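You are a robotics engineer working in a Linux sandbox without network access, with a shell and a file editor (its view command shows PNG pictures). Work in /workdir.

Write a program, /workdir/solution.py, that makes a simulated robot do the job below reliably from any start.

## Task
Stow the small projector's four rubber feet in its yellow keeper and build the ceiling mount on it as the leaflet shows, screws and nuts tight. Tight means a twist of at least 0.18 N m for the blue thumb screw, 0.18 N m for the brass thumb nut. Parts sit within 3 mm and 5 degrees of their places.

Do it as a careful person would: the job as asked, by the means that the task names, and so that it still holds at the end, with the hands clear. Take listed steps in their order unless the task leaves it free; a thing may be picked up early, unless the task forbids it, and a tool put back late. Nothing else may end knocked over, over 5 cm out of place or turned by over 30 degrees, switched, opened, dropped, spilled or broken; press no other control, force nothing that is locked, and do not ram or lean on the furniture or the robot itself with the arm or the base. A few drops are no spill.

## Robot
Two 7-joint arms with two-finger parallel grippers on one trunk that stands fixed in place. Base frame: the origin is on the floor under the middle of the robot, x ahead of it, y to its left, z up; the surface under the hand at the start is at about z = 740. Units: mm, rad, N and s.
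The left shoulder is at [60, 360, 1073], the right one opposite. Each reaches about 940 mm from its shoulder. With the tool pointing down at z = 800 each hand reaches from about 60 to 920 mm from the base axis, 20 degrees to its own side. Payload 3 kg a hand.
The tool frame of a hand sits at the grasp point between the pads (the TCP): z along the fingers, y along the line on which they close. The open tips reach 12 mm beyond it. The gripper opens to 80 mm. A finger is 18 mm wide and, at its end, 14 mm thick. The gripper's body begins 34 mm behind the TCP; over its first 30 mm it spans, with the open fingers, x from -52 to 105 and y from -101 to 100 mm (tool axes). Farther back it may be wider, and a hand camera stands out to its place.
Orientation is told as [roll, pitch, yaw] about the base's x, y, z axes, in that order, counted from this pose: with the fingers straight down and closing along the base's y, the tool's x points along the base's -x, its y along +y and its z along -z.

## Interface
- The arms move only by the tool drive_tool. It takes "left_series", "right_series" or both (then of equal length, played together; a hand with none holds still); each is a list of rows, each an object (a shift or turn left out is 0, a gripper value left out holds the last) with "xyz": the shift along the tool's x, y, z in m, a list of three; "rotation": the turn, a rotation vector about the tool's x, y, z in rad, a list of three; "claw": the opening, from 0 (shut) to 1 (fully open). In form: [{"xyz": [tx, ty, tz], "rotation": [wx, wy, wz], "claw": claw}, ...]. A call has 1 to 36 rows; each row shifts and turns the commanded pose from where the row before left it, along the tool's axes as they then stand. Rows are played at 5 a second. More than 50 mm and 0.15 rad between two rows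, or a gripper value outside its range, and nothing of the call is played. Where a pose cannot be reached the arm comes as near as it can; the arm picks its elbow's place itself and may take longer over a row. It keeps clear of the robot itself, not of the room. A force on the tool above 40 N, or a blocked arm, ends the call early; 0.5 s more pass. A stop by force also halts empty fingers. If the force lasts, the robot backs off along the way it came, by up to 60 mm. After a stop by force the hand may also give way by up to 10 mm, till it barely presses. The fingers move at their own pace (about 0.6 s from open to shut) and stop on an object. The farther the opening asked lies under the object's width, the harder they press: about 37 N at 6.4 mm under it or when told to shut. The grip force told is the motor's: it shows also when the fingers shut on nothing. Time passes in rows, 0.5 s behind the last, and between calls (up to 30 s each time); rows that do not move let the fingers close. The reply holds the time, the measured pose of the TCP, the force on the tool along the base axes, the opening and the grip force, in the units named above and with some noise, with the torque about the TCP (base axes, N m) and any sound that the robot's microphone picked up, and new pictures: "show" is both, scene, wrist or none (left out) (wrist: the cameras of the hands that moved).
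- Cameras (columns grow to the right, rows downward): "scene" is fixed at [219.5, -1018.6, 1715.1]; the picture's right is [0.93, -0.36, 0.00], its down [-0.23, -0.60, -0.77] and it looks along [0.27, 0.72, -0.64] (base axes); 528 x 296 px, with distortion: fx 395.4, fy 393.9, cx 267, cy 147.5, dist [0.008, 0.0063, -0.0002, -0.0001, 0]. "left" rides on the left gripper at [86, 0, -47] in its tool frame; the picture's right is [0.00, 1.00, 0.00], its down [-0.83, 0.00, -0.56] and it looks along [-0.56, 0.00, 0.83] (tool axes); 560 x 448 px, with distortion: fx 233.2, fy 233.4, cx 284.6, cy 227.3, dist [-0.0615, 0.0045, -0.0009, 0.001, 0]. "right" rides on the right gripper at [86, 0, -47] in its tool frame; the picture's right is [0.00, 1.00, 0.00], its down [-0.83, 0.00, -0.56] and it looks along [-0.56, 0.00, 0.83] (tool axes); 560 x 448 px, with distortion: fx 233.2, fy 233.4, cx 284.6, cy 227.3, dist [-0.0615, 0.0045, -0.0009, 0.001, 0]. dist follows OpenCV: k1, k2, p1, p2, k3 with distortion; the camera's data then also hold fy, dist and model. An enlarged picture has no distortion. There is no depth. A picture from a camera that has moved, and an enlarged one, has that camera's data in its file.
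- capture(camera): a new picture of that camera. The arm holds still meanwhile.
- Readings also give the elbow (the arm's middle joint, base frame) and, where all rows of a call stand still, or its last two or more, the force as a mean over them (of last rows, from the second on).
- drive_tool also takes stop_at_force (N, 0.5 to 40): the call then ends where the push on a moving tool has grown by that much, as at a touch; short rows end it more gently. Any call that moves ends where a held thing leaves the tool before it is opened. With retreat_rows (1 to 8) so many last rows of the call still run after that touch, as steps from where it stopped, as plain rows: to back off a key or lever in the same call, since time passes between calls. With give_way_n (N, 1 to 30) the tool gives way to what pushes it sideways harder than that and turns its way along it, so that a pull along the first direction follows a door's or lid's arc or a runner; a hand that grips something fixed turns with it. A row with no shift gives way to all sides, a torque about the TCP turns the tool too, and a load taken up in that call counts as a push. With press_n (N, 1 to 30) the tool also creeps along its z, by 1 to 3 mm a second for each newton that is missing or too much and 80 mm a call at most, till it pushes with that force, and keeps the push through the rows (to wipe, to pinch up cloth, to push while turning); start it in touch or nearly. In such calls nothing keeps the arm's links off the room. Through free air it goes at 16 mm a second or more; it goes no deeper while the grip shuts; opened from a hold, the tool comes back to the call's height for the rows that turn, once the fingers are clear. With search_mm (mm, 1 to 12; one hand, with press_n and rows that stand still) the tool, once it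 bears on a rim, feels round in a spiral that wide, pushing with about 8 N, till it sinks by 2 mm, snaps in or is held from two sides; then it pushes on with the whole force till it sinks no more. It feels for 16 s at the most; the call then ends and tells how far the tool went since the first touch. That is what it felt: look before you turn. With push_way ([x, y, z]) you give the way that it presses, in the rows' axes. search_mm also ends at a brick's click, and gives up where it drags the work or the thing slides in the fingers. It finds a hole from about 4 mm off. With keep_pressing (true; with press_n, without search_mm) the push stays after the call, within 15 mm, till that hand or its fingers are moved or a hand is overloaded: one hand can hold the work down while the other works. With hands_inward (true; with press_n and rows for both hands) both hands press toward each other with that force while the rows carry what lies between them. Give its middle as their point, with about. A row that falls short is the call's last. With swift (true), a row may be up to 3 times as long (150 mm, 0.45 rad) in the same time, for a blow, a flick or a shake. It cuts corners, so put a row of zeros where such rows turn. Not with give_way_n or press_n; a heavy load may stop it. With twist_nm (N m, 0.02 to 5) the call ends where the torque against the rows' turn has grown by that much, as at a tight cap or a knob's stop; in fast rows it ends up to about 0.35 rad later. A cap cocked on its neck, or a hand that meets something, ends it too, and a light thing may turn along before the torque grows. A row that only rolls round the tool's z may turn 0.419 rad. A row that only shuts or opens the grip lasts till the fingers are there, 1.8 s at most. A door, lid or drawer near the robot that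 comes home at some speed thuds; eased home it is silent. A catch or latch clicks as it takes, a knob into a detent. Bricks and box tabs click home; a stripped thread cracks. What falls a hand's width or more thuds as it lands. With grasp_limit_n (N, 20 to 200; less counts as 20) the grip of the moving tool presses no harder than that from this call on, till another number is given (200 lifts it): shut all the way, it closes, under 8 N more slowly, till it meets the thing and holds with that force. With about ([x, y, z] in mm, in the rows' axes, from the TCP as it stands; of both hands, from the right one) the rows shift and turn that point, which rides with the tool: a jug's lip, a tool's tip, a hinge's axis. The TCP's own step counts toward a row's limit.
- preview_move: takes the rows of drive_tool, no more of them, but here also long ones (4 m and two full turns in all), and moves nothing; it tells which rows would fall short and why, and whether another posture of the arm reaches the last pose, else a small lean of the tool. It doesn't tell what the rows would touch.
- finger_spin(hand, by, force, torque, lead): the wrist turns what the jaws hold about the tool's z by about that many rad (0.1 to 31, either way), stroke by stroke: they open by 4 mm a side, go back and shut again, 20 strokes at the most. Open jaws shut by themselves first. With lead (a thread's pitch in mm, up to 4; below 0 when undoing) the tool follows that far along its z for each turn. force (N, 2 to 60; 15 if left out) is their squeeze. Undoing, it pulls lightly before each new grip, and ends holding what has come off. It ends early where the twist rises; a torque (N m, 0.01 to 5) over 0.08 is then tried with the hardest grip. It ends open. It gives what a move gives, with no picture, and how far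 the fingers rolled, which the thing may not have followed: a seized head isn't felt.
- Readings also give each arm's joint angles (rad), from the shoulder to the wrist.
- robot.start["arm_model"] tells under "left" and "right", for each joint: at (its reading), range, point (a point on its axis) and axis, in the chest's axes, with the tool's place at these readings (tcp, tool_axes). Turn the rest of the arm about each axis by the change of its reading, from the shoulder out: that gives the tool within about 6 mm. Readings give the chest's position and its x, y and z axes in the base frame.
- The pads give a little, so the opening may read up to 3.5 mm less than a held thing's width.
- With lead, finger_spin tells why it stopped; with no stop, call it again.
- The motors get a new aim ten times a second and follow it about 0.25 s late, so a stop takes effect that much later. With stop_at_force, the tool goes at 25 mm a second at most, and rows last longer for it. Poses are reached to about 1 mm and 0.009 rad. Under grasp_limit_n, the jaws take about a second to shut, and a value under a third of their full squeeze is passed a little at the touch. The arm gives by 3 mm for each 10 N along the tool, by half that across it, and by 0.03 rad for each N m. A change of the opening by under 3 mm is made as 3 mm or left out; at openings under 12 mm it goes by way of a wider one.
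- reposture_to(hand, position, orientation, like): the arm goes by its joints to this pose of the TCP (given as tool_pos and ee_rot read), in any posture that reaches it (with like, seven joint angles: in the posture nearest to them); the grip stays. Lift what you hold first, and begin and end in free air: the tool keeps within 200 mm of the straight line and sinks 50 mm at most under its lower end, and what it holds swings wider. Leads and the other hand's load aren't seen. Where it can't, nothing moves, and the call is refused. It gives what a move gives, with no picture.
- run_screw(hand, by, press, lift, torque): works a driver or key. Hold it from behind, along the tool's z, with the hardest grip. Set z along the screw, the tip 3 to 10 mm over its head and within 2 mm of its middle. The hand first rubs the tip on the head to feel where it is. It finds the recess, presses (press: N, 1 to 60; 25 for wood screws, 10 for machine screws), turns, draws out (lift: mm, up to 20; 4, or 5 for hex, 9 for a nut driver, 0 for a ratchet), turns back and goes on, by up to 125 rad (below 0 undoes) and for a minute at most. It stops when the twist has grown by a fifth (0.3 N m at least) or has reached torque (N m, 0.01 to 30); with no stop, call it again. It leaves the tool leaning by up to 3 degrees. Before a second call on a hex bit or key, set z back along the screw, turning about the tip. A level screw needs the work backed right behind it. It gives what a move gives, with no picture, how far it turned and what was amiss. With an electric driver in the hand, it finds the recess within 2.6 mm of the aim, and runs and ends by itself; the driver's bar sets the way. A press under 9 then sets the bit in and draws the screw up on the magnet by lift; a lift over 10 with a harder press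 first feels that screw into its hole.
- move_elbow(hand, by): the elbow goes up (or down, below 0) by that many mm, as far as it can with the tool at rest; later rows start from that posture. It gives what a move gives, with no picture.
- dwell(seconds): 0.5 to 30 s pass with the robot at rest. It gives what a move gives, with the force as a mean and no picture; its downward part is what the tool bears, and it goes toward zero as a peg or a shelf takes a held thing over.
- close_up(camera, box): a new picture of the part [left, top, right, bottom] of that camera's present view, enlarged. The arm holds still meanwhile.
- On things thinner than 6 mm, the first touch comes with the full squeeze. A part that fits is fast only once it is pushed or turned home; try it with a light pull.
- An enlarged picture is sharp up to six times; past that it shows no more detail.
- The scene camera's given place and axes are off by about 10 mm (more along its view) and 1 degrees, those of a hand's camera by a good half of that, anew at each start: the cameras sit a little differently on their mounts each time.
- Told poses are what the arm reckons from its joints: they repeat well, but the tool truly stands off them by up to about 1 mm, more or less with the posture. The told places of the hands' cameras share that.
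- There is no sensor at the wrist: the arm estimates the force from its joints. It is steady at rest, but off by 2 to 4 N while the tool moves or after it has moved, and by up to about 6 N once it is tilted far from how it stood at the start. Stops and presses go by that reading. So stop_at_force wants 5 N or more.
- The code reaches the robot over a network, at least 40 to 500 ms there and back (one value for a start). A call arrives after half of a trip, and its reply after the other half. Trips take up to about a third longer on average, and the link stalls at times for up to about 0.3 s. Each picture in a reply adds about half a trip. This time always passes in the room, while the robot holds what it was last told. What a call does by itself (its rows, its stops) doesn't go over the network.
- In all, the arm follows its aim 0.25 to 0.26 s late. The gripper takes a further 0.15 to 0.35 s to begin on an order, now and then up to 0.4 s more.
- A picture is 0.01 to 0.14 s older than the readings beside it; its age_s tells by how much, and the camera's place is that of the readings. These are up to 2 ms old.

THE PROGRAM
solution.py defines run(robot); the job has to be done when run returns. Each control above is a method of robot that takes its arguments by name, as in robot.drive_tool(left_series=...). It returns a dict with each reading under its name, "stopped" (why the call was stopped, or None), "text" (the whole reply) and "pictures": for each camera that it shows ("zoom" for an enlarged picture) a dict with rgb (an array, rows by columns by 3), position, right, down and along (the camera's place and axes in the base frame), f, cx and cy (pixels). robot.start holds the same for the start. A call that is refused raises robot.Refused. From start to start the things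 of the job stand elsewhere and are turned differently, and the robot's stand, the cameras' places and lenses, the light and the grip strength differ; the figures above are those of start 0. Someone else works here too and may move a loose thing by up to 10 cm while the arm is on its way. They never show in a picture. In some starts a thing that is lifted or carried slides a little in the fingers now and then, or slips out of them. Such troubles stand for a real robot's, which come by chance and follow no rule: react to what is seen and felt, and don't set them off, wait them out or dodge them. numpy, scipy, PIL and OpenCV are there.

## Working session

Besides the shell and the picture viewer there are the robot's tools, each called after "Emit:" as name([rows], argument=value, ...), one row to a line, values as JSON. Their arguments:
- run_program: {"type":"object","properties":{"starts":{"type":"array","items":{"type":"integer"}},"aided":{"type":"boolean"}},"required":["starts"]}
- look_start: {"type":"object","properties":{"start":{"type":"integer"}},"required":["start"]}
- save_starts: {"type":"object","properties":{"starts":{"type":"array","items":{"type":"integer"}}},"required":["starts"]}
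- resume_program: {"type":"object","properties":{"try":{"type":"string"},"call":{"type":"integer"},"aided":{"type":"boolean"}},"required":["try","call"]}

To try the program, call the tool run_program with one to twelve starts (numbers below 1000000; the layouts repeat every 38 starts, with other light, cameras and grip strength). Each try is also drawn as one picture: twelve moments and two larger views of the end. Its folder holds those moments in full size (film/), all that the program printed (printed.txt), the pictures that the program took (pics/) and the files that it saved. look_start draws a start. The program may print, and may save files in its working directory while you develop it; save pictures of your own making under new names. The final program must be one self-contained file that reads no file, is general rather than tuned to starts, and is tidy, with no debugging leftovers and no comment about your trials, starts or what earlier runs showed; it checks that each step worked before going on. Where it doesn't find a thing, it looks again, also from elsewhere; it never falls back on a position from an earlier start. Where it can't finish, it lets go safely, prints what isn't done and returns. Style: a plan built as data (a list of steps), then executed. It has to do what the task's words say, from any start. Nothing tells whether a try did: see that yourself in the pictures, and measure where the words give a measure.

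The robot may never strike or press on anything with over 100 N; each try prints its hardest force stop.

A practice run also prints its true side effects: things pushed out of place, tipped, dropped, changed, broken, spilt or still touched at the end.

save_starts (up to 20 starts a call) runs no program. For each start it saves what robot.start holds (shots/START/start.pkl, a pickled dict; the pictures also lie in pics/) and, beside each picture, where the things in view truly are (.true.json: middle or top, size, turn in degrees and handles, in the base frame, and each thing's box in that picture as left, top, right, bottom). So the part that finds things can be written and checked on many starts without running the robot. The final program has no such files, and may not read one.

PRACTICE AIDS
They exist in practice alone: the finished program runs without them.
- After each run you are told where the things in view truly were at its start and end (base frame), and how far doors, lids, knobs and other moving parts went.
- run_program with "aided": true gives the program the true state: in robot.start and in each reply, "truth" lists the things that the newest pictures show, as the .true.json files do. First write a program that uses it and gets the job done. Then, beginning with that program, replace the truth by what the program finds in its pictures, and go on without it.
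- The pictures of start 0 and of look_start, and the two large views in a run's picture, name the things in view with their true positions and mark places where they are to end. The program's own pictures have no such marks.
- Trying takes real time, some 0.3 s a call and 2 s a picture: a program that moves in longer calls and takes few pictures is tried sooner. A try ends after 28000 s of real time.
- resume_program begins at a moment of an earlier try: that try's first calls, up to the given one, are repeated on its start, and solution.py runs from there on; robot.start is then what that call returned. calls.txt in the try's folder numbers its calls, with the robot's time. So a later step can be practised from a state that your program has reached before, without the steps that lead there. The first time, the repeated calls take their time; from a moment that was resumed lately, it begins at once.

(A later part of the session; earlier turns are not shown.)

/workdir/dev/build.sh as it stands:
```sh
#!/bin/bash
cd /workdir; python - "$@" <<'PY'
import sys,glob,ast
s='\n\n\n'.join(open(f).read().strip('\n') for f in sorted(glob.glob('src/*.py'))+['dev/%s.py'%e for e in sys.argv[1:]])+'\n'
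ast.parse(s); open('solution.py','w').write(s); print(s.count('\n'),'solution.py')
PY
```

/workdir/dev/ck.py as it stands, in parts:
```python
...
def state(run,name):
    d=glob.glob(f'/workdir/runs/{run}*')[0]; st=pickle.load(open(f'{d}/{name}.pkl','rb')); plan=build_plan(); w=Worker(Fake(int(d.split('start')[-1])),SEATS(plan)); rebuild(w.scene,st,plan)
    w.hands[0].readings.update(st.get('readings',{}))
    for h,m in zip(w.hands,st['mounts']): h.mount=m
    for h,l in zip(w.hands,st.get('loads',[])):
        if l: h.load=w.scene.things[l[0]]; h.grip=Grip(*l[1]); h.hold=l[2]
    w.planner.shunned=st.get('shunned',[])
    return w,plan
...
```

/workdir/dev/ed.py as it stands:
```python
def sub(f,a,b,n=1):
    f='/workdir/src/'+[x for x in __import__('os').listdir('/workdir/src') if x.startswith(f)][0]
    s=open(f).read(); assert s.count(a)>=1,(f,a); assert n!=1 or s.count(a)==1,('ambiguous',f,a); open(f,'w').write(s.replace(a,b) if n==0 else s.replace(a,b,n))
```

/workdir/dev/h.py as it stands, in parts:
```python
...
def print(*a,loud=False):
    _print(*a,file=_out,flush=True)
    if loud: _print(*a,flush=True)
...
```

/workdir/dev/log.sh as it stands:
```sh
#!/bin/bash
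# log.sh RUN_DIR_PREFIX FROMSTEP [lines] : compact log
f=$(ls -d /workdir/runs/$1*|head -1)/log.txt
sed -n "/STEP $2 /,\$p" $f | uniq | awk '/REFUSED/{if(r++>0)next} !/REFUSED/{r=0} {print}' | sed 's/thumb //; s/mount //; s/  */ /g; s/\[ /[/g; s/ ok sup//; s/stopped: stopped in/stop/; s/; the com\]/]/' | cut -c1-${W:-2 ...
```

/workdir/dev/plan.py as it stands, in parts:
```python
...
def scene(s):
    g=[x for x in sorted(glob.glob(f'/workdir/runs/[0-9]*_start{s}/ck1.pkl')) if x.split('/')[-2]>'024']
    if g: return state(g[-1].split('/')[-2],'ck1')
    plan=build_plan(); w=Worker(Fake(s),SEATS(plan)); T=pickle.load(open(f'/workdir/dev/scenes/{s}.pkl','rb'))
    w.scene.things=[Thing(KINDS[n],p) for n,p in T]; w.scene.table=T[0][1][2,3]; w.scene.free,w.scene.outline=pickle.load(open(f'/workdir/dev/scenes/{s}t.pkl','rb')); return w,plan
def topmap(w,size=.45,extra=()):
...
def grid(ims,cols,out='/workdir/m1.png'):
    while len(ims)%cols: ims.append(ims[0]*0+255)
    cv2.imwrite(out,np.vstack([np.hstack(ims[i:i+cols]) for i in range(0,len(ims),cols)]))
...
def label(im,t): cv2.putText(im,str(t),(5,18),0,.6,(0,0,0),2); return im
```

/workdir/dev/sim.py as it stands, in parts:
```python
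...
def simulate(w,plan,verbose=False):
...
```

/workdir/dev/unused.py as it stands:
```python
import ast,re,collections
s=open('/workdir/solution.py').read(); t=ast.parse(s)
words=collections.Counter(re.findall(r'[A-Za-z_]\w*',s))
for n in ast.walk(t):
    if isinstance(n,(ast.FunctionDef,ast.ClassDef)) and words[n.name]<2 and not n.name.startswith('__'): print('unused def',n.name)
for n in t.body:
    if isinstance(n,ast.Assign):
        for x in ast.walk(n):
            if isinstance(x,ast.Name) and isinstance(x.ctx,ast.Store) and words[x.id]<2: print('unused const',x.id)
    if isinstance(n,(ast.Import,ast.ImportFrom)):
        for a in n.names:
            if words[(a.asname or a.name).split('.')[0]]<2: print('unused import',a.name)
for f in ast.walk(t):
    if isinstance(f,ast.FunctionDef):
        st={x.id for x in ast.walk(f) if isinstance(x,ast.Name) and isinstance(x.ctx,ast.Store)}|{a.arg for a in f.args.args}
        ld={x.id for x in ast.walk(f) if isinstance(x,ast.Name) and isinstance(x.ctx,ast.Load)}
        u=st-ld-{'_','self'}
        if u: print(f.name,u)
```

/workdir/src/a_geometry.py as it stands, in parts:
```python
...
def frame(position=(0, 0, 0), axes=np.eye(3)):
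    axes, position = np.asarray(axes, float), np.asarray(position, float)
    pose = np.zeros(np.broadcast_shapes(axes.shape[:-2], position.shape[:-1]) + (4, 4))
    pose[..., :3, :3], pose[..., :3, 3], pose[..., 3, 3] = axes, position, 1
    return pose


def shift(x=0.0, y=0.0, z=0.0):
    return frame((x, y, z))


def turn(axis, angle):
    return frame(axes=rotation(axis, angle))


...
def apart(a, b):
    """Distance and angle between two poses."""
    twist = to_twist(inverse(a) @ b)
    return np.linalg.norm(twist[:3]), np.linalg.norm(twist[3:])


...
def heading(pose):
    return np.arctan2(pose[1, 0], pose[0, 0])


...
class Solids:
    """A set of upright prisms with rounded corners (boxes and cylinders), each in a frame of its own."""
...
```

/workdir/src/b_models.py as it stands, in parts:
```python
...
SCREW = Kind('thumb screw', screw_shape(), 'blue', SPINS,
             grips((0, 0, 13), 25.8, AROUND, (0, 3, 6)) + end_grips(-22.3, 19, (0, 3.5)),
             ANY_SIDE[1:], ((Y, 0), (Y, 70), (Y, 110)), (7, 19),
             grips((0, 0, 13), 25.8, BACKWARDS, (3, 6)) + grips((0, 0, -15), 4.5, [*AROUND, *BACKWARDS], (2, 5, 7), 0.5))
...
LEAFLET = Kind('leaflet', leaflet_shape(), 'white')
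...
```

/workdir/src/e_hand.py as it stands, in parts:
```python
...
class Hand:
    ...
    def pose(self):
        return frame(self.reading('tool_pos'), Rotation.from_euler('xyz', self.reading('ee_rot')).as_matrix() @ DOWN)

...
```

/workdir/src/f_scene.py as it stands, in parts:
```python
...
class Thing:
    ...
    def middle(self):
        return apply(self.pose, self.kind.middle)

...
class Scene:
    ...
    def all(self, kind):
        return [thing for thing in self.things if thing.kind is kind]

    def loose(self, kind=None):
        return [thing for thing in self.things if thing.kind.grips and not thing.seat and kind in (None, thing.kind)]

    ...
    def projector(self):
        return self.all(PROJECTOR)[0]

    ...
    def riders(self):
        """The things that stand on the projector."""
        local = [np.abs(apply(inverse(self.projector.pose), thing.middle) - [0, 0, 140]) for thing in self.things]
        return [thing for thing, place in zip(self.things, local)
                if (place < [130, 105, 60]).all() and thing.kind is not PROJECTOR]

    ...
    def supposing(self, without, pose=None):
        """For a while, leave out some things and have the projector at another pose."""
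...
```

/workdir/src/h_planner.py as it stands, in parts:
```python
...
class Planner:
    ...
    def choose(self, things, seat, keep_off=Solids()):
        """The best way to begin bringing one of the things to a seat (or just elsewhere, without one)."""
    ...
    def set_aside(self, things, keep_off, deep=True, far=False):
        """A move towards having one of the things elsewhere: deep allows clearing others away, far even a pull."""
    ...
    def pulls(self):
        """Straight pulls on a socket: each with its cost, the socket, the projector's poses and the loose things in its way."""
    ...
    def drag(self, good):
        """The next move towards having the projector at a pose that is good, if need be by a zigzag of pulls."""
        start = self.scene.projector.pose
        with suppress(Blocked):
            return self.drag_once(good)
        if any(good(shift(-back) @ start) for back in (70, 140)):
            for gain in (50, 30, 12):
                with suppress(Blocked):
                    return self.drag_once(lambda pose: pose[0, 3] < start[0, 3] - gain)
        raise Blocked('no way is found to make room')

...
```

```bash
cd /workdir && sed -n '200,274p' src/b_models.py; cat src/d_arm.py | sed -n '1,99p'; ls runs/*_start26/ | head -3; grep -h -E "thumb screw x4|PULL" runs/041_start26/log.txt; grep -h "transfer thumb screw" runs/041_start26/log.txt
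```

```text
    def varied(self, holds, count):
        """Grips near the given ones: off the pads' middle, leaning a little otherwise, and with the jaws less open."""
        random, pad = np.random.default_rng(0), shift(z=PAD_MIDDLE)
        jogs = random.uniform(-1, 1, (count, 7)) * [5.5, 0, 1, 0, 0.15, 0, 0.13 * self.round]
        return [Grip(turn(Z, jog[6]) @ grip.tool @ pad @ from_twist(jog[:6]) @ inverse(pad), grip.width, grip.width + 5,
                     grip.cost + 1 + (jog[0] / 6) ** 2, spare=True) for grip, jog in zip(cycle(holds), jogs)]

    def resting(self, lean):
        """The leaning pose that has the middle over the origin and the lowest point at height zero."""
        x, y, _ = apply(lean, self.middle)
        return shift(-x, -y, -self.shape.solids.moved(lean).bounds()[0][:, 2].min()) @ lean


AROUND, BACKWARDS = range(-135, 136, 15), range(150, 211, 15)
ANY_SIDE = ((Y, 0), (Y, 90), (Y, 180))
PROPPED = ((Y, 45), (Y, 135))
QUARTER = turn(Z, [np.pi / 2])


def end_grips(low, high, backs):
    """Grips on the two ends of a turned part, to get it out of a narrow place."""
    return grips((0, 0, (low + high) / 2), high - low, [0], backs, 0.5, turn(X, [np.pi / 2, -np.pi / 2]), square=False)


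FOOT = Kind('rubber foot', foot_shape(), 'dark', SPINS,
            grips((0, 0, 11.5), 16.4, AROUND, (2, 4.5, 7.5)) + end_grips(0, 16.8, (2.5, 6)), ANY_SIDE[:2])
SPACER = Kind('spacer', spacer_shape(), 'white', SPINS,
              grips((0, 0, 11), 16.7, AROUND, (2, 4.5, 7.5)) + end_grips(0, 18.6, (2.5, 6)), ANY_SIDE, PROPPED,
              spares=grips((0, 0, 6), 16.7, [*AROUND, *BACKWARDS], (2, 7.5)))
SCREW = Kind('thumb screw', screw_shape(), 'blue', SPINS,
             grips((0, 0, 13), 25.8, AROUND, (0, 3, 6)) + end_grips(-22.3, 19, (0, 3.5)),
             ANY_SIDE[1:], ((Y, 0), (Y, 70), (Y, 110)), (7, 19),
             grips((0, 0, 13), 25.8, BACKWARDS, (3, 6)) + grips((0, 0, -15), 4.5, [*AROUND, *BACKWARDS], (2, 5, 7), 0.5))
NUT = Kind('thumb nut', nut_shape(), 'yellow', SPINS,
           grips((0, 0, 10.5), 26.4, AROUND, (1, 3.5, 6)) + end_grips(0, 15.9, (1, 5, 9)), ANY_SIDE, PROPPED,
           spares=grips((0, 0, 10.5), 26.4, BACKWARDS, (3.5, 6)))
PIN = Kind('locking pin', pin_shape(), 'red', SPINS, grips((0, 0, 15), 16.0, AROUND, (0, 3, 6)),
           ((Y, 82.6),), ((Y, 90),), (0, 30), grips((0, 0, -15), 7.1, AROUND, (4, 7), 0.5))
ARM = Kind('mount arm', arm_shape(), 'white', FIXED,
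           grips((0, 0, 9), 5.9, [0], [1.5], about=SPINS) + grips((0, 0, 12.5), 5.9, [-20, 20], cost=0.3, about=SPINS[::2])
           + grips((0, 0, 13.8), 5.9, [-40, 40], cost=0.8, about=SPINS[::2]),
           ((Y, 18.6),), ((Y, 0), (X, 10), (X, -10)), (-3, 0))
DISC = Kind('mount disc', disc_shape(), 'white', HALVES,
            grips((0, 0, 38), 37.2, range(-60, 61, 10))  # above the pin's holes, in which a pad could catch
            + grips((0, 17.1, 24), 37.0, range(-60, 61, 15), cost=1.5, about=QUARTER)
            + grips((0, -17.1, 24), 37.0, range(-60, 61, 15), cost=1.5, about=QUARTER))
POST = Kind('drop post', post_shape(), 'white', HALVES,
            grips((0, 0, 81), 50.0, range(-30, 31, 10)) + grips((24, 0, 82.5), 50.0, range(30, 136, 15), cost=0.3)
            + grips((-24, 0, 82.5), 50.0, range(-135, -29, 15), cost=0.3)
            + grips((0, 0, 60), 29.6, [-120, -105, -90, -75, -60, 60, 75, 90, 105, 120], [6], 0.2, QUARTER),
            ((Y, 0), (X, 82.4), (Y, 68.6)), [(X, 36), (Y, 36), (Y, 180)] + [(spun[:3, 0], 72) for spun in SPINS[[2, 4, 8, 10]]],
            spares=[grip for z in (12, 35, 55) for width, about in ((29.6, SPINS[0:7:6]), (41.5, SPINS[3:10:6]))
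                    for grip in grips((0, 0, z), width, [*AROUND, *BACKWARDS], (0, 6), 0.5, about)]
            + grips((0, 0, 82.5), 51.0, range(-24, 25, 8), about=turn(X, rad([-35, -29, -22, -14, 14, 22, 29, 35])))
            + [grip for skew, width, cost in ((0, 11, 1), (-0.3, 14, 4), (0.3, 14, 4))  # the jaws straighten a skewed plate
               for grip in grips((37, 0, 82.5), width, range(0, 181, 15), (0, 3, 5), cost, turn(Y, skew) @ turn(X, [np.pi / 2]))])
PROJECTOR = Kind('projector', projector_shape(), 'dark', painted=(70, 80))
KEEPER = Kind('keeper', keeper_shape(), 'yellow')
SCREW_TRAY = Kind('screw tray', screw_tray_shape(), 'grey')
ARM_TRAY = Kind('arm tray', arm_tray_shape(), 'grey', HALVES)
STAND = Kind('post stand', stand_shape(), 'grey', HALVES)
LEAFLET = Kind('leaflet', leaflet_shape(), 'white')
STOCK = {LEAFLET: 1, DISC: 1, ARM: 2, POST: 1, SCREW_TRAY: 1, ARM_TRAY: 1, STAND: 1, PIN: 1, SCREW: 4, NUT: 2, SPACER: 4,
         FOOT: 4}


# For dragging the projector: grips on each of its sockets, and points all round its sides.
SOCKET_GRIPS = [grips((x, y, 91), 28.5, [0], about=SPINS[::2]) + grips((x, y, 94), 28.5, [-40, -20, 20, 40], about=SPINS[::2])
                for x, y in SOCKETS]
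# For centring an arm's end round its spacer: grips across each of its legs.
LEG_GRIPS = {side: grips((27.3, 44.7 * side, -1.5), 23.0, [-20, 0, 20], [4.5], about=turn(Z, side * np.arctan2(72, 44)) @ HALVES)
             for side in (-1, 1)}
LABEL = block((-42, -18, PLATEAU), (42, 18, PLATEAU + 10))
FLANKS = Shape(10.0).box((-130, -105, 4), (130, 105, 76), 14).box((37, -127, 4), (107, -105, 40)).edges[:, :4] * [1, 1, 1, 0]
# -------------------------------------------------------------------------------------------- kinematics

def spin(axis, angle, v):
    c, s = np.cos(angle)[..., None], np.sin(angle)[..., None]
    return v * c + np.cross(axis, v) * s + axis * (v @ axis)[..., None] * (1 - c)


def angle_about(axis, a, b):
    return np.arctan2(np.cross(a, b) @ axis, dot(a, b) - (a @ axis) * (b @ axis))


def two_turns(first, second, p, q):
    """Both pairs of angles about two square axes that take p to q (second, then first); NaN where none does."""
    a, b = q @ first, p @ second
    rest = dot(p, p) - a * a - b * b
    rest = np.sqrt(np.where(rest >= 0, rest, np.nan)) * np.reshape([1, -1], (2,) + (1,) * rest.ndim)
    middle = a[..., None] * first + b[..., None] * second + rest[..., None] * np.cross(first, second)
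    return angle_about(first, middle, q), angle_about(second, p, middle)


class Arm:
    """A seven-joint arm whose first three axes meet in the shoulder and whose fifth and sixth in the wrist."""

    def __init__(self, model, chest):
        self.zero = np.array(model['at'])
        self.low, self.high = np.array(model['range']).T
        self.points, self.axes = apply(chest, model['point']), unit(model['axis']) @ chest[:3, :3].T
        self.tool_at_zero = chest @ frame(model['tcp'], np.array(model['tool_axes']).T)
        self.shoulder, self.elbow, self.wrist = self.points[[1, 3, 5]]
        self.easy = np.array([0, 0.3, 0, 1.8, 0, 1.1, (self.low[6] + self.high[6]) / 2])

    def links(self, joints):
        """How each link has moved from the model's posture."""
        poses = [np.eye(4)]
        for k, (point, axis) in enumerate(zip(self.points, self.axes)):
            axes = rotation(axis, joints[..., k] - self.zero[k])
            poses.append(poses[-1] @ frame(point - axes @ point, axes))
        return poses[1:]

    def tool(self, joints):
        return self.links(joints)[6] @ self.tool_at_zero

    def balls(self, joints):
        """Spheres round the forearm and the wrist (postures x spheres x 4)."""
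        links = self.links(joints)
        groups = [(3, [self.elbow + share * (self.wrist - self.elbow) for share in (0, 0.25, 0.5, 0.75)], 85),
                  (4, [self.wrist + side * self.axes[5] for side in (-80, -40, 0, 40, 80)], 60)]
        found = [(np.array(points) @ np.swapaxes(links[k][:, :3, :3], 1, 2) + links[k][:, None, :3, 3], radius)
                 for k, points, radius in groups]
        return np.hstack([np.dstack([points, np.full(points.shape[:2], radius)]) for points, radius in found])

    def strain(self, joints):
        """A cost that grows towards the joints' limits and the stretched elbow; infinite beyond them."""
        room = np.minimum(joints - self.low, self.high - joints)
        room[..., 3] = np.minimum(room[..., 3], joints[..., 3] - 0.58)
        cost = (np.maximum(0.45 - room, 0) ** 2 @ [12, 12, 12, 30, 12, 12, 12]
                + (joints - self.easy) ** 2 @ [0.1, 0.05, 0.15, 0.03, 0.12, 0.03, 0.05])
        return np.where((room > 0.06).all(-1), cost, np.inf)

    def postures(self, poses, near=None, pull=0.0):
        """The easiest posture for each tool pose (pull weighs the way from the near one) and its cost."""
        e, s, w = self.axes, self.shoulder, self.wrist
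        moves = poses @ inverse(self.tool_at_zero)
        last = np.linspace(self.low[6] + 0.1, self.high[6] - 0.1, np.clip(10000 // (len(poses) + 1), 56, 560)) - self.zero[6]
        shoulder = ((s - moves[:, :3, 3])[:, None] @ moves[:, :3, :3])
        shoulder = spin(e[6], last, shoulder - self.points[6]) + self.points[6] - w
        upper, fore = s - self.elbow, w - self.elbow
        bend = (upper @ upper + fore @ fore - dot(shoulder, shoulder)) / (2 * np.linalg.norm(upper) * np.linalg.norm(fore))
        fourth = wrap(angle_about(e[3], fore, -upper) + np.pi - np.arccos(np.where(np.abs(bend) < 1, bend, np.nan)))
        fifth, sixth = two_turns(e[4], e[5], shoulder, spin(e[3], -fourth, upper) - fore)
        outer = self.in_range(np.stack(np.broadcast_arrays(fourth, fifth, sixth, last), -1), 3)
        valid = ((outer > self.low[3:]) & (outer < self.high[3:])).all(-1)
        which, outer = np.nonzero(valid)[1], outer[valid]
        seen = []
        for v in e[2], e[1]:
            for k in range(3, 7):
                v = spin(e[k], self.zero[k] - outer[:, k - 3], v)
            seen.append((moves[which, :3, :3] @ v[..., None])[..., 0])
        first, second = two_turns(e[0], e[1], np.broadcast_to(e[2], seen[0].shape), seen[0])
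        third = angle_about(e[2], e[1], spin(e[1], -second, spin(e[0], -first, seen[1])))
        inner = self.in_range(np.stack([first, second, third], -1), 0).reshape(-1, 3)
        joints, which = np.c_[inner, np.vstack([outer, outer])], np.r_[which, which]
        cost = self.strain(joints) + (pull * ((joints - near) ** 2).sum(-1) if pull else 0)
        order = np.argsort(-np.nan_to_num(cost, nan=np.inf, posinf=np.inf))
        best, costs = np.tile(self.easy, (len(poses), 1)), np.full(len(poses), np.inf)
        order = order[np.isfinite(cost[order])]
        best[which[order]], costs[which[order]] = joints[order], cost[order]
        costs[np.linalg.norm(poses[:, :2, 3] - s[:2] * [1, -1], axis=1) < 320] = np.inf  # the other shoulder is in the way
        return best, costs

    def posture(self, pose):
        return self.postures(pose[None])[0][0]

    def in_range(self, changes, first):
        span = slice(first, first + changes.shape[-1])
        middle = (self.low[span] + self.high[span]) / 2
        return middle + wrap(self.zero[span] + changes - middle)


calls.txt
ck1.pkl
ck10.pkl
  find#9 thumb screw x4 60v 5s 0.81(526,-165,752 89°) 0.76(533,53,752 89°) 0.75(872,19,752 89°) 0.75(613,-292,752 89°)
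 PULL right [703.31  96.5  739.42] -> [678.73  64.95 739.42] 0 deg cpu 54
 PULL left [679.46  64.55 739.69] -> [625.13 148.5  739.69] 0 deg cpu 89
 PULL left [632.29 131.25 739.7 ] -> [620.36 147.3  739.7 ] 0 deg cpu 94
 transfer thumb screw left [533.  53. 752.] -> [442. 480. 752.] STOP lean [45, 45] w 25.8  cpu 72
 transfer thumb screw right [872.  19. 753.] -> [ 438. -166.  752.] STOP lean [40, 36] w 4.5 SPARE cpu 99
 transfer thumb screw left [440. 477. 753.] -> [696.  47. 848.] final lean [44, 45] w 25.8  cpu 108
 transfer thumb screw left [ 440. -165.  753.] -> [552.  43. 848.] final lean [45, 45] w 25.8  cpu 110
 transfer thumb screw left [ 526. -166.  753.] -> [547. 243. 848.] final lean [14, 75] w 25.8  cpu 112
 transfer thumb screw left [ 498. -224.  752.] -> [547. 243. 848.] final lean [30, 60] w 25.8  cpu 114
 transfer thumb screw right [ 613. -292.  753.] -> [425. -77. 752.] STOP lean [3, 0] w 25.8  cpu 116
 transfer thumb screw left [430. -76. 753.] -> [693. 248. 848.] final lean [30, 59] w 25.8  cpu 117
```

```bash
cd /workdir && cat > dev/t.py <<'EOF'
exec(open('/workdir/dev/plan.py').read())
import time
w,plan=state('054_start102','ck10'); sc=w.scene; P=w.planner; s=[t for t in sc.loose(SCREW) if t.middle[0]>800][0]
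print('leaflet',sc.all(LEAFLET)[0].pose[:3,3],np.degrees(heading(sc.all(LEAFLET)[0].pose)))
w2,_=state('041_start26','ck10'); print('leaflet',w2.scene.all(LEAFLET)[0].pose[:3,3],np.degrees(heading(w2.scene.all(LEAFLET)[0].pose)),[ (t.middle,t.pose[:3,2]) for t in w2.scene.loose(SCREW) if t.middle[0]>800])
movable=sc.loose()
def possible(thing, without, pose=None):
    with sc.supposing([o for o in without if o is not thing], pose), suppress(Blocked):
        return bool(P.choose([thing],None))
    return False
start=sc.projector.pose
for dx in (0,40,70,100,140,180):
    print(dx,[int(possible(s,movable,shift(-dx,dy)@start)) for dy in (-160,-120,-80,-40,0,40,80,120,160)])
t=time.time()
for c,k,poses,swept in sorted(P.pulls(),key=lambda p:p[0]):
    d=poses[-1][:2,3]-start[:2,3]
    if d[0]<-12 and possible(s,movable,poses[-1]): print('%.1f'%c,k,d.round(),'%.0f'%np.degrees(apart(start,poses[-1])[1]),[x.kind.name for x in swept])
print(time.time()-t)
try: print(P.set_aside([s],Solids(),far=True)[:3])
except Blocked as e: import traceback; traceback.print_exc()
grid([label(topmap(w,.6),'102'),label(topmap(w2,.6),'26')],2)
EOF
python dev/t.py 2>&1 | tail -60
```

```text
Traceback (most recent call last):
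  File "/workdir/dev/t.py", line 19, in <module>
    try: print(P.set_aside([s],Solids(),far=True)[:3])
               ~~~~~~~~~~~^^^^^^^^^^^^^^^^^^^^^^^
  File "/workdir/src/h_planner.py", line 220, in set_aside
    return self.make_room(things, lambda thing: self.choose([thing], None, keep_off), deep=far)
           ~~~~~~~~~~~~~~^^^^^^^^^^^^^^^^^^^^^^^^^^^^^^^^^^^^^^^^^^^^^^^^^^^^^^^^^^^^^^^^^^^^^^
  File "/workdir/src/h_planner.py", line 211, in make_room
    return self.drag(lambda pose: any(possible(thing, movable, pose) for thing in things))
           ~~~~~~~~~^^^^^^^^^^^^^^^^^^^^^^^^^^^^^^^^^^^^^^^^^^^^^^^^^^^^^^^^^^^^^^^^^^^^^^
  File "/workdir/src/h_planner.py", line 257, in drag
    raise Blocked('no way is found to make room')
Blocked: no way is found to make room
leaflet [919.97  79.12 741.91] 0.06607445451529739
leaflet [920.51  82.41 741.04] -0.3438746448721429 [(array([872.44,  19.19, 752.56]), array([0.48, 0.88, 0.01]))]
0 [0, 0, 0, 0, 0, 0, 0, 0, 0]
40 [0, 0, 0, 0, 0, 0, 0, 0, 0]
70 [0, 0, 0, 0, 0, 0, 0, 0, 0]
100 [0, 0, 0, 0, 0, 0, 0, 0, 0]
140 [0, 0, 0, 0, 0, 0, 0, 0, 0]
180 [1, 1, 1, 0, 0, 1, 1, 1, 0]
4.4234161376953125
```

View /workdir/m1.png

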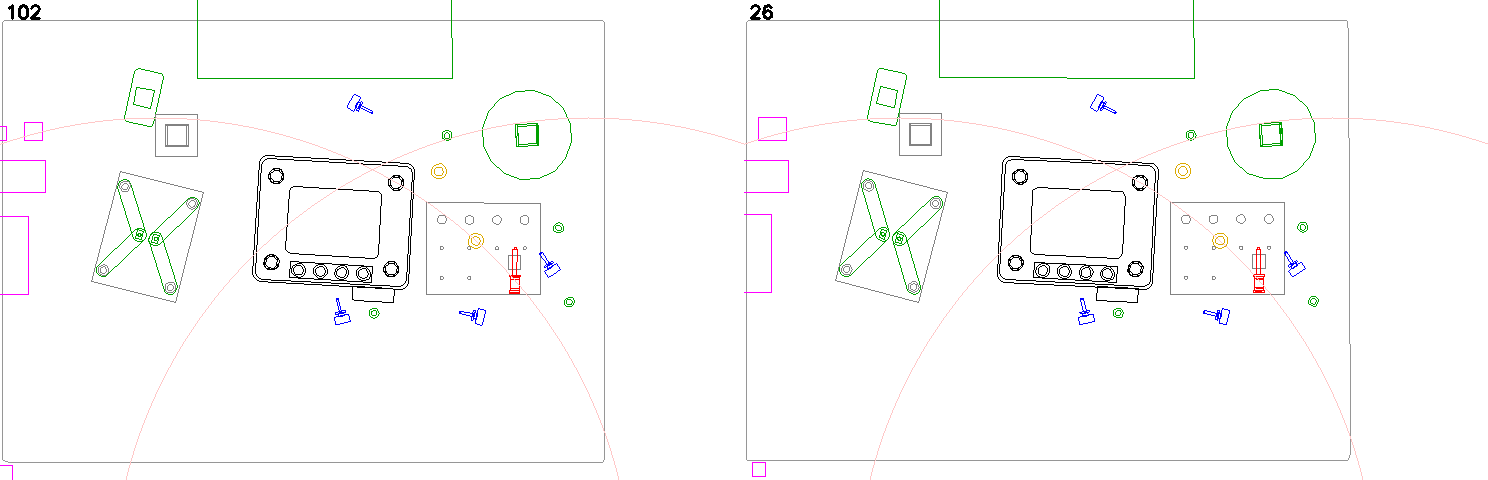

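```bash
cd /workdir && cat dev/sim.py; cat dev/shove.py; ls runs | awk -F_start '{print $2%38, $0}' | sort -n | awk '{a[$1]=$2} END{for(k in a) printf "%s:%s ", k, a[k]}'
```

```text
# offline: run the executor with perfect skills; prints the moves chosen per layout
exec(open('/workdir/dev/plan.py').read())
def keep(w):
    sc=w.scene; pickle.dump(dict(table=sc.table,free=sc.free,outline=sc.outline,things=[(t.kind.name,t.pose,t.seat and t.seat.name,t.fast+2*t.aligned) for t in sc.things]),open('/workdir/dev/stuck%d.pkl'%w.n,'wb'))
def simulate(w,plan,verbose=False):
    out=[]; sc=w.scene
    def perform(m,seat=None):
        if isinstance(m,Pull):
            out.append('PULL(%s %.0fmm %.0fdeg)'%(m.hand.side[0],*np.multiply(apart(m.poses[0],m.poses[-1]),[1,57.3]))); sc.place(sc.projector,m.poses[-1]); return
        m.thing.pose=m.site.pose; m.thing.remote=False
        L=[int(np.degrees(np.arccos(np.clip(-(p@m.grip.tool)[2,2],-1,1)))) for p in (m.source,m.site.pose)]
        if m.final: m.thing.seat=seat
        out.append('%s%s%s'%(m.thing.kind.name.split()[-1][:2],'' if m.final else '>stop'+'!'*m.grip.spare,'' if max(L)<25 else '%d/%d'%tuple(L)))
    def fasten(step,access,means):
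        t=sc.anchor(step.seat)
        try: access(t); t.aligned=True; t.fast=step.action not in('align','run_down'); w.sunk[step.seat]+=3*(step.action=='run_down')
        except Blocked: perform(w.way_out([t],access))
    w.perform,w.work_on,w.search=perform,fasten,lambda *a:None; w.finished|={s for s in plan if s.action in("find_things","inspect")}
    t=time.time()
    for step in plan:
        for i in range(10):
            if w.is_done(step): break
            w.tries[step]+=1
            try:
                if getattr(w,step.action)(step): w.finished.add(step)
            except Setback as e: keep(w); return out+['FAIL %s %s: %s'%(step.action,step.seat and step.seat.name,e)],time.time()-t
        else: return out+['LOOP %s'%(step.seat and step.seat.name)],time.time()-t
    return out,time.time()-t
if __name__=='__main__' and len(sys.argv)>1:
  for s in map(int,sys.argv[1:]):
    w,plan=scene(s); w.n=s; miss={k.name:w.scene.missing(k) for k in STOCK if w.scene.missing(k)}; s0=w.planner.stretch(w.scene.projector.pose)
    o,t=simulate(w,plan); print(s,'stretch %.0f'%s0,miss or '','%.0fs'%t,*o,flush=True)
# offline: a loose part is moved by up to 10 cm just before it is picked.  shove.py SEED COUNT [old step numbers]
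exec(open('/workdir/dev/sim.py').read().split("if __name__")[0])
import signal
RUNS=sorted({x.split('/')[-2] for x in glob.glob('/workdir/runs/04[3-8]*/ck35.pkl')})
def case(seed,steps=(11,14,15,16,17,20,29,30,31,34,35)):
    r=np.random.default_rng(seed); run=RUNS[r.integers(len(RUNS))]; k=steps[r.integers(len(steps))]; w,plan=state(run,'ck%d'%k); k+=4*(k>24); sc=w.scene; seat=plan[k].seat; kind=seat.kind
    L=sc.loose(kind); t=L[r.integers(len(L))]; sol=sc.solids(t); sol=Solids(sol.poses[1:],sol.sizes[1:])
    for _ in range(300):
        a=r.uniform(0,6.28); p=t.middle+r.uniform(40,100)*np.array([np.cos(a),np.sin(a),0])
        if not sc.over_table(p[None],40)[0]: continue
        rest=kind.rests[r.integers(len(kind.rests))]
        T=frame(np.r_[p[:2],sc.table])@turn(Z,r.uniform(0,6.28))@rest
        if sol.room(carried(frame(np.outer([0,15,30,60],Z))@T,kind.balls),10).min()>=8: t.pose=T; break
    w.n=1000+seed; return w,plan,k,t,run
if __name__=='__main__' and len(sys.argv)>2:
  def alarm(*a): raise TimeoutError()
  signal.signal(signal.SIGALRM,alarm); n=0
  for seed in range(int(sys.argv[1]),int(sys.argv[1])+int(sys.argv[2])):
    try: w,plan,k,t,run=case(seed,*([tuple(map(int,sys.argv[3:]))] if sys.argv[3:] else []))
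    except (FileNotFoundError,ValueError): continue
    loc=apply(inverse(w.scene.projector.pose),t.middle); tilt=np.degrees(np.arccos(np.clip(t.pose[2,2],-1,1)))
    last=max(j for j,s in enumerate(plan) if s.seat and s.action=='place' and s.seat.kind is t.kind); signal.alarm(60); m0=t.middle
    try: o,dt=simulate(w,plan[k:last+1])
    except TimeoutError: o,dt=['TIMEOUT'],60
    signal.alarm(0); n+=1
    if o[-1][:4] in('FAIL','LOOP','TIME'): print(seed,'BAD',run[4:],k,t.kind.name,m0.round(),'loc',loc.round(),'tilt %.0f %.0fs'%(tilt,dt),*o,flush=True)
  print(n,'cases')
0:052_start76 1:045_start39 2:048_start78 3:048_start79 4:045_start42 5:048_start81 6:048_start82 7:044_start7 8:048_start84 9:044_start9 10:048_start86 11:045_start49 12:044_start12 13:048_start89 14:044_start14 15:044_start15 16:047_start16 17:038_start17 18:039_start18 19:039_start19 20:039_start20 21:045_start59 22:044_start22 23:053_start23 24:049_start100 25:049_start101 26:054_start102 27:054_start103 28:054_start104 29:054_start105 30:054_start106 31:054_start107 32:054_start108 33:054_start109 34:043_start34 35:043_start35 36:043_start36 37:043_start37 
```

```bash
cd /workdir && python - <<'EOF'
exec(open('/workdir/dev/ed.py').read())
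sub('h',"for back in (70, 140)):","for back in (70, 140, 210)):")
EOF
cat > dev/mc.py <<'EOF'
# offline Monte Carlo: mc.py FIRSTSEED COUNT [layouts]; perceived poses jittered, pulls end a little off
exec(open('/workdir/dev/sim.py').read().split("if __name__")[0])
import signal
CK={}
for x in sorted(glob.glob('/workdir/runs/0[3-9]*_start*/ck1.pkl')):
    r=x.split('/')[-2]
    if r>'038' and r[:3] not in('042','046','047'): CK.setdefault(int(r.split('start')[1])%38,[]).append(r)
def case(layout,seed):
    r=np.random.default_rng([layout,seed]); runs=CK[layout]; run=runs[-1-seed%len(runs)]; w,plan=state(run,'ck1'); sc=w.scene; w.n=2000+100*seed+layout
    if seed:
        for t in sc.things:
            if t is sc.projector or t in sc.riders(): continue
            t.pose=frame(t.middle+r.normal(0,.8,3)*[1,1,.4])@turn(Z,r.normal(0,.015))@frame(-t.middle)@t.pose
    place=sc.place
    def off(p,pose):
        if sys._getframe(1).f_code.co_name=='perform' and seed:
            d=pose[:3,3]-p.pose[:3,3]; pose=frame(pose[:3,3]-d/np.linalg.norm(d)*r.uniform(-1,4)+r.normal(0,1.5,3)*[1,1,0])@turn(Z,r.normal(0,.015))@frame(axes=pose[:3,:3])
        place(p,pose)
    sc.place=off
    return w,plan,run
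if __name__=='__main__' and len(sys.argv)>2:
    def alarm(*a): raise TimeoutError()
    signal.signal(signal.SIGALRM,alarm)
    for seed in range(int(sys.argv[1]),int(sys.argv[1])+int(sys.argv[2])):
        for l in list(map(int,sys.argv[3:])) or sorted(CK):
            w,plan,run=case(l,seed); signal.alarm(240)
            try: o,dt=simulate(w,plan)
            except TimeoutError: o,dt=['TIMEOUT'],240
            signal.alarm(0); bad=o[-1][:4] in('FAIL','LOOP','TIME')
            print(l,seed,'BAD' if bad else 'ok',run,'%.0fs'%dt,'pulls',sum(x[:4]=='PULL' for x in o),'spare',sum('!' in x for x in o),*(o if bad or len(sys.argv)==4 else []),flush=True)
EOF
export OMP_NUM_THREADS=1 OPENBLAS_NUM_THREADS=1; python dev/mc.py 0 3 26
```

```text
26 0 ok 054_start102 80s pulls 4 spare 1 PULL(r 40mm 0deg) fo fo fo fo sc>stop44/45 sp>stop44/45 PULL(l 100mm 0deg) PULL(l 100mm 0deg) PULL(l 60mm 0deg) sc>stop!32/7 sp sp sp sp ar ar sc45/45 sc45/45 sc15/75 sc46/45 di nu nu po pi29/29
26 1 ok 041_start26 27s pulls 2 spare 1 PULL(r 40mm 0deg) fo fo fo fo sc>stop45/45 sp>stop44/45 PULL(l 100mm 0deg) sc>stop!37/33 sp sp sp sp30/29 ar ar sc45/45 sc2/90 sc0/90 sc>stop sc29/59 di nu nu po pi28/29
26 2 ok 054_start102 33s pulls 2 spare 1 PULL(r 40mm 0deg) fo fo fo fo sc>stop44/45 sp>stop44/45 PULL(l 97mm 8deg) sc>stop!39/36 sp sp sp sp>stop sp ar ar sc45/45 sc3/90 sc0/90 sc>stop sc29/59 di nu nu po pi29/29
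```

```bash
cd /workdir; export OMP_NUM_THREADS=1 OPENBLAS_NUM_THREADS=1; (timeout 560 python dev/mc.py 1 3 > /tmp/mc1.txt 2>&1 &); timeout 560 python dev/mc.py 4 3 > /tmp/mc2.txt 2>&1; wc -l /tmp/mc1.txt /tmp/mc2.txt; grep -h -v " ok " /tmp/mc1.txt /tmp/mc2.txt | cut -c1-400; awk '$9>0{printf "%s:%s/%s ",$1,$7,$9}' /tmp/mc1.txt /tmp/mc2.txt
```

```text
  34 /tmp/mc1.txt
  32 /tmp/mc2.txt
  66 total
32 1 BAD 040_start32 24s pulls 1 spare 2 PULL(l 28mm 17deg) fo fo fo fo sp sp sp>stop45/45 sp nu>stop sp>stop!45/45 sp>stop45/45 sp ar ar sc45/45 sc30/59 sc44/45 sc>stop! sc45/45 di nu nu FAIL place the drop post in the clevis: no drop post is to be found
1:0/2 5:2/3 6:2/2 7:3/3 8:3/1 11:1/1 12:2/3 13:2/2 14:2/1 15:1/3 16:0/1 17:2/2 18:1/1 19:3/2 22:2/1 23:0/1 24:0/2 25:2/3 26:2/1 27:2/2 28:1/1 29:0/1 30:1/1 31:1/2 32:1/2 33:1/1 1:0/2 5:2/2 6:2/1 7:2/3 8:3/2 11:1/1 12:1/3 13:2/2 14:3/1 15:1/3 16:0/1 17:4/2 18:1/1 19:2/2 22:1/3 23:0/1 24:0/2 25:2/3 26:4/1 27:2/1 28:1/1 29:0/1 30:0/1 31:0/1 
```

```bash
cd /workdir && for r in 103:19 107:38 108:10 108:33 106:35 106:6; do echo "=== $r"; W=170 bash dev/log.sh 054_start${r%:*} ${r#*:} 22; done
```

```text
=== 103:19
STEP 19 place screw 3 in its socket
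 sits False out -94.04 aside 353.08 angle 90.3
 transfer screw right [677. -315. 752.] -> [533. 7. 848.] final lean [30, 60] w 25.8 cpu 87
 fit#122 sight screw 0.70 n 252 d [-0.11 0.48 0.6 ] rot 0.6
 SETBACK sb1 call 600: the screw or something else was in the way of the fingers @ place>pick>grasp>close_in
 fit#123 look_about disc 0.89 n 1104 d [-0.57 0.56 -1.35] rot 0.1
 fit#124 look_about screw tray 0.79 n 1245 d [-0.47 0.85 -0.79] rot 0.2
 fit#125 look_about locking pin 0.76 n 1036 d [-0.28 -0.02 -0.55] rot 0.7
 find#12 screw x1 4v 1s 0.73(676,-314,751 90°)
 sits False out -85.01 aside 151.32 angle 89.8
 transfer screw right [625. -113. 761.] -> [533. 7. 848.] final lean [18, 75] w 25.8 cpu 89
 fit#126 sight screw 0.76 n 280 d [0.24 -0.72 0.02] rot 0.2
 gap 24.2 grip 30.1
 fit#127 measure_hold screw 0.77 n 223 d [-0.11 0.02 -0.34] rot 0.3
 fit#128 measure_projector projector 0.74 n 537 d [-0.13 0.08 0.26] rot 0.0
 fit#129 measure_site spacer 0.91 n 35 d [0.16 -0.4 -0. ] rot 0.0
 fit#130 measure_hold screw 0.76 n 226 d [-0.08 -0. -0. ] rot 0.5
 lowered touch [0.18 -0.7 0.41] [3. -0.5 2.1]
 fit#131 measure_projector projector 0.71/0.72 n 574 d [-0.53 1.23 0.4 ] rot 0.1
 fit#132 measure_site spacer 0.75 n 54 d [0.2 -0.31 -0.01] rot 0.0
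 fit#133 measure_seated screw 0.78 n 174 d [0.35 -0.44 -0.18] rot 0.2
 sits True out 3.02 aside 0.56 angle 0.2
=== 107:38
STEP 38 place the drop post in the clevis
 sits False out -111.42 aside 207.19 angle 35.6
 transfer drop post left [759. 174. 784.] -> [695. -23. 852.] final lean [5, 29] w 50.0 cpu 70
 fit#202 sight drop post UNCLEAR sup 0.41/0.45 n 289 d [-1.27 2.17 -0.05] rot 0.7
 SETBACK sb1 call 1335: the drop post is not seen where it should be @ place>pick>sight
 fit#203 look_about arm tray 0.75 n 1208 d [-0.44 0.2 -0.24] rot 0.1
 fit#204 look_about post stand 0.62/0.68 n 1362 d [-0.16 3.19 -0.11] rot 1.5
 find#12 drop post x1 4v 3s 0.80(757,173,781 44°)
 sits False out -114.01 aside 206.54 angle 44.5
 transfer drop post left [758. 173. 782.] -> [695. -23. 852.] final lean [15, 59] w 50.0 cpu 73
 fit#205 sight drop post 0.95 n 195 d [0.32 0. 0.3 ] rot 0.3
 gap 50.0 grip 22.7
 fit#206 measure_hold drop post 0.97 n 189 d [-0.03 0.17 0.21] rot 0.8
 fit#207 measure_projector projector 0.67 n 674 d [0.25 1.31 -0.33] rot 0.1
 fit#208 measure_site disc 0.72 n 283 d [-0.07 0.02 0.01] rot 0.0
 fit#209 measure_site disc 0.73 n 291 d [0.03 0.07 0. ] rot 0.1
 fit#210 measure_hold drop post 0.96 n 189 d [-0.04 -0. 0. ] rot 0.0
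 lowered touch [-0.27 -0.76 0.35] [-0.4 -0.6 1.7]
 fit#211 measure_projector projector 0.68 n 361 d [-0.04 -0.23 0.12] rot 0.0
 fit#212 measure_site disc 0.69 n 121 d [-0.29 -0.03 -0.01] rot 0.1
 fit#213 measure_site disc 0.70 n 129 d [0.37 0.14 0. ] rot 0.1
 fit#214 measure_seated drop post 0.94 n 214 d [-0.19 -0.16 0.19] rot 0.2
=== 108:10
STEP 10 gather 
 transfer spacer left [575. 11. 749.] -> [440. 420. 740.] STOP lean [45, 45] w 16.7 cpu 59
 fit#35 sight spacer 0.91 n 163 d [-0.27 -0.42 0.36] rot 0.7
 gap 15.4 grip 38.0
 fit#36 measure_hold spacer 0.88 n 131 d [-0.05 -0.3 0.8 ] rot 1.2
 fit#37 measure_hold spacer 0.89 n 131 d [-0.05 0. 0.26] rot 0.2
 lowered touch [-0.35 0.18 1.02] [-2.7 -2.7 -1.2]
 fit#38 sight spacer 0.91 n 162 d [0.15 -0.07 0.13] rot 0.3
 PULL left [712.76 127.79 740.8 ] -> [680.2 151.05 740.8 ] 14 deg cpu 63
 fit#39 measure_projector projector 0.79 n 517 d [0.7 -0.8 -0.4] rot 0.1
 gap 25.6 grip 36.9
 fit#40 locate_projector projector 0.66 n 1484 d [0.84 0.06 -0.16] rot 0.7
 projector moved by 2.4
 transfer drop post left [911. 80. 784.] -> [450. 490. 754.] STOP lean [40, 52] w 51.0 SPARE cpu 66
 fit#41 sight drop post 0.87 n 359 d [-1.21 -0.84 0.64] rot 0.3
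 [320 drive_tool STOP: stopped in row 1 (left hand): the held thing left the tool; the commanded pose is now the measured one] [1.1 0.4 -2.8]
 SETBACK sb1 call 322: the drop post was not between the jaws as planned @ gather>pick>grasp
 fit#42 look_about disc 0.79 n 1550 d [-0.73 -1.05 0.58] rot 0.2
 find#12 drop post x1 4v 8s 0.66(872,90,760 82°)
 transfer drop post left [873. 90. 761.] -> [529. 510. 755.] STOP lean [27, 27] w 29.6 SPARE cpu 76
 fit#43 sight drop post 0.95 n 199 d [0.66 0.05 0.46] rot 0.6
 gap 30.1 grip 37.2
=== 108:33
STEP 33 place the disc on the studs
 sits False out -107.54 aside 329.49 angle 1.2
 transfer disc right [870. -121. 765.] -> [682. 149. 851.] final lean [29, 30] w 37.0 cpu 100
 fit#182 sight disc FAIL sup 0.03/0.04 n 439 d [6.11 -2.08 0.08] rot 0.4
 SETBACK sb2 call 1090: the disc is not seen where it should be @ place>pick>sight
 fit#183 look_about screw tray 0.76 n 1504 d [0.64 0.67 -0.54] rot 0.4
 fit#184 look_about locking pin 0.58 n 389 d [1.13 -0.06 0.02] rot 0.4
 fit#185 look_about nut 0.86 n 511 d [-0.65 0.08 -1.47] rot 2.2
 find#13 disc x1 4v 1s 0.76(908,-181,763 0°)
 sits False out -108.69 aside 401.29 angle 0.8
 transfer disc right [909. -181. 764.] -> [682. 149. 851.] final lean [30, 30] w 37.0 cpu 102
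 fit#186 sight disc 0.86 n 438 d [0.05 0.24 0.1 ] rot 0.1
 gap 37.1 grip 36.4
 fit#187 measure_hold disc 0.86 n 334 d [-0.41 0.1 0.49] rot 0.2
 fit#188 measure_projector projector 0.61/0.77 n 686 d [-0.07 1.28 0.72] rot 0.2
 fit#189 measure_site arm 0.89 n 258 d [0.45 -0.19 0.01] rot 0.7
 fit#190 measure_site arm 0.86 n 261 d [-0.18 0.1 -0.06] rot 0.0
 fit#191 measure_hold disc 0.86 n 334 d [0.05 0. 0.06] rot 0.1
 lowered NO TOUCH [0.4 0.38 -0.59] [0. 0. 1.5]
 fit#192 measure_projector projector 0.70 n 405 d [-0.17 -0.21 -0.08] rot 0.1
 fit#193 measure_site arm 0.73 n 116 d [0.03 -0.07 -0.01] rot 0.1
 fit#194 measure_site arm 0.79 n 108 d [0.03 0.05 -0.01] rot 0.0
=== 106:35
STEP 35 place nut 2 on its stud
 sits False out -111.32 aside 407.19 angle 0.2
 transfer nut left [387. -289. 747.] -> [614. 48. 851.] final lean [0, 0] w 26.4 cpu 126
 fit#189 sight nut 0.64 n 165 d [-0.12 0.3 0.54] rot 1.2
 gap 26.4 grip 25.4
 [1155 drive_tool STOP: stopped in row 6 (left hand): the held thing left the tool; the commanded pose is now the measured one] [-0.8 2. 0.8]
 SETBACK sb2 call 1156: the nut could not be lifted @ place>pick
 find#17 nut x1 4v 1s 0.82(386,-289,748 1°)
 sits False out -110.63 aside 407.27 angle 1.3
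 transfer nut left [387. -290. 748.] -> [614. 48. 851.] final lean [1, 0] w 26.4 cpu 128
 fit#190 sight nut 0.74 n 165 d [-0.13 0.44 -0.06] rot 1.9
 gap 26.0 grip 24.9
 fit#191 measure_hold nut 0.75 n 179 d [-0.14 0.01 -0.02] rot 0.6
 fit#192 measure_projector projector 0.72 n 412 d [-1.07 1.08 0.35] rot 0.2
 fit#193 measure_site arm 0.75 n 117 d [0.02 0.1 0.03] rot 0.1
 fit#194 measure_hold nut 0.78 n 179 d [-0.1 0.5 0.17] rot 0.8
 lowered touch [0.08 0.07 0.19] [-0.4 1.8 -0.6]
 fit#195 measure_projector projector 0.77 n 384 d [0.58 -0.46 -0.58] rot 0.1
 fit#196 measure_site arm 0.86 n 67 d [0.06 -0.09 0.01] rot 0.0
 fit#197 measure_seated nut 0.71/0.72 n 165 d [-0.08 0.24 0.56] rot 1.2
 sits True out 6.56 aside 0.25 angle 1.2
== checkpoint step 36 call 1197 t 1614.3 cpu 129
=== 106:6
STEP 6 place rubber foot 3 in the keeper
 sits False out 7.00 aside 118.46 angle 0.0
 transfer rubber foot left [695. 85. 837.] -> [554. -49. 822.] final lean [0, 0] w 16.4 cpu 81
 fit#17 sight rubber foot 0.93 n 65 d [-0.46 1.72 0.3 ] rot 0.5
 gap 14.8 grip 24.5
 fit#18 measure_hold rubber foot 0.83 n 52 d [0.37 -0.89 -0.7 ] rot 0.7
 [310 reposture_to STOP: stopped (left hand): the held thing left the tool; the commanded pose is now the measured one] [-0.2 -0.2 0.8]
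 SETBACK sb1 call 310: the left arm was stopped: stopped (left hand): the held thing left the tool; the commanded pose is now the measured one @ place>travel>follow_path>
 fit#19 locate_projector projector 0.66/0.67 n 1535 d [0.1 -0.03 -0.31] rot 0.0
 projector moved by 0.3
 fit#20 look_about rubber foot 0.87 n 261 d [-0.57 1.13 -0.38] rot 0.4
 find#16 rubber foot x1 4v 10s 0.63(642,43,836 94°) 0.61(716,-108,836 40°)
 sits False out 6.62 aside 119.60 angle 0.4
 transfer rubber foot right [551. 70. 837.] -> [554. -49. 822.] final lean [0, 0] w 16.4 cpu 93
 fit#21 sight rubber foot 0.82 n 70 d [0.98 -0.94 0.43] rot 0.2
 gap 14.8 grip 25.2
 fit#22 measure_hold rubber foot 0.87 n 49 d [-0.12 0.79 -0.17] rot 1.0
 fit#23 measure_projector projector 0.72 n 578 d [-0.04 -0.04 0.16] rot 0.0
 fit#24 measure_hold rubber foot 0.83 n 49 d [0.28 0.39 -0.29] rot 0.1
 lowered NO TOUCH [0.62 0.18 0.02] [-2.5 1.1 3.1]
 fit#25 measure_projector projector 0.77 n 590 d [0.01 -0.25 0.24] rot 0.1
 fit#26 measure_seated rubber foot 0.94 n 64 d [-0.17 -0.51 0.46] rot 0.5
```

```bash
cd /workdir && pkill -f dev/mc.py; bash dev/build.sh && python dev/unused.py && rm -rf bak/c15a && cp -r src bak/c15a && cp solution.py bak/c15a.py
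```

```text
2627 solution.py
unused def run
```

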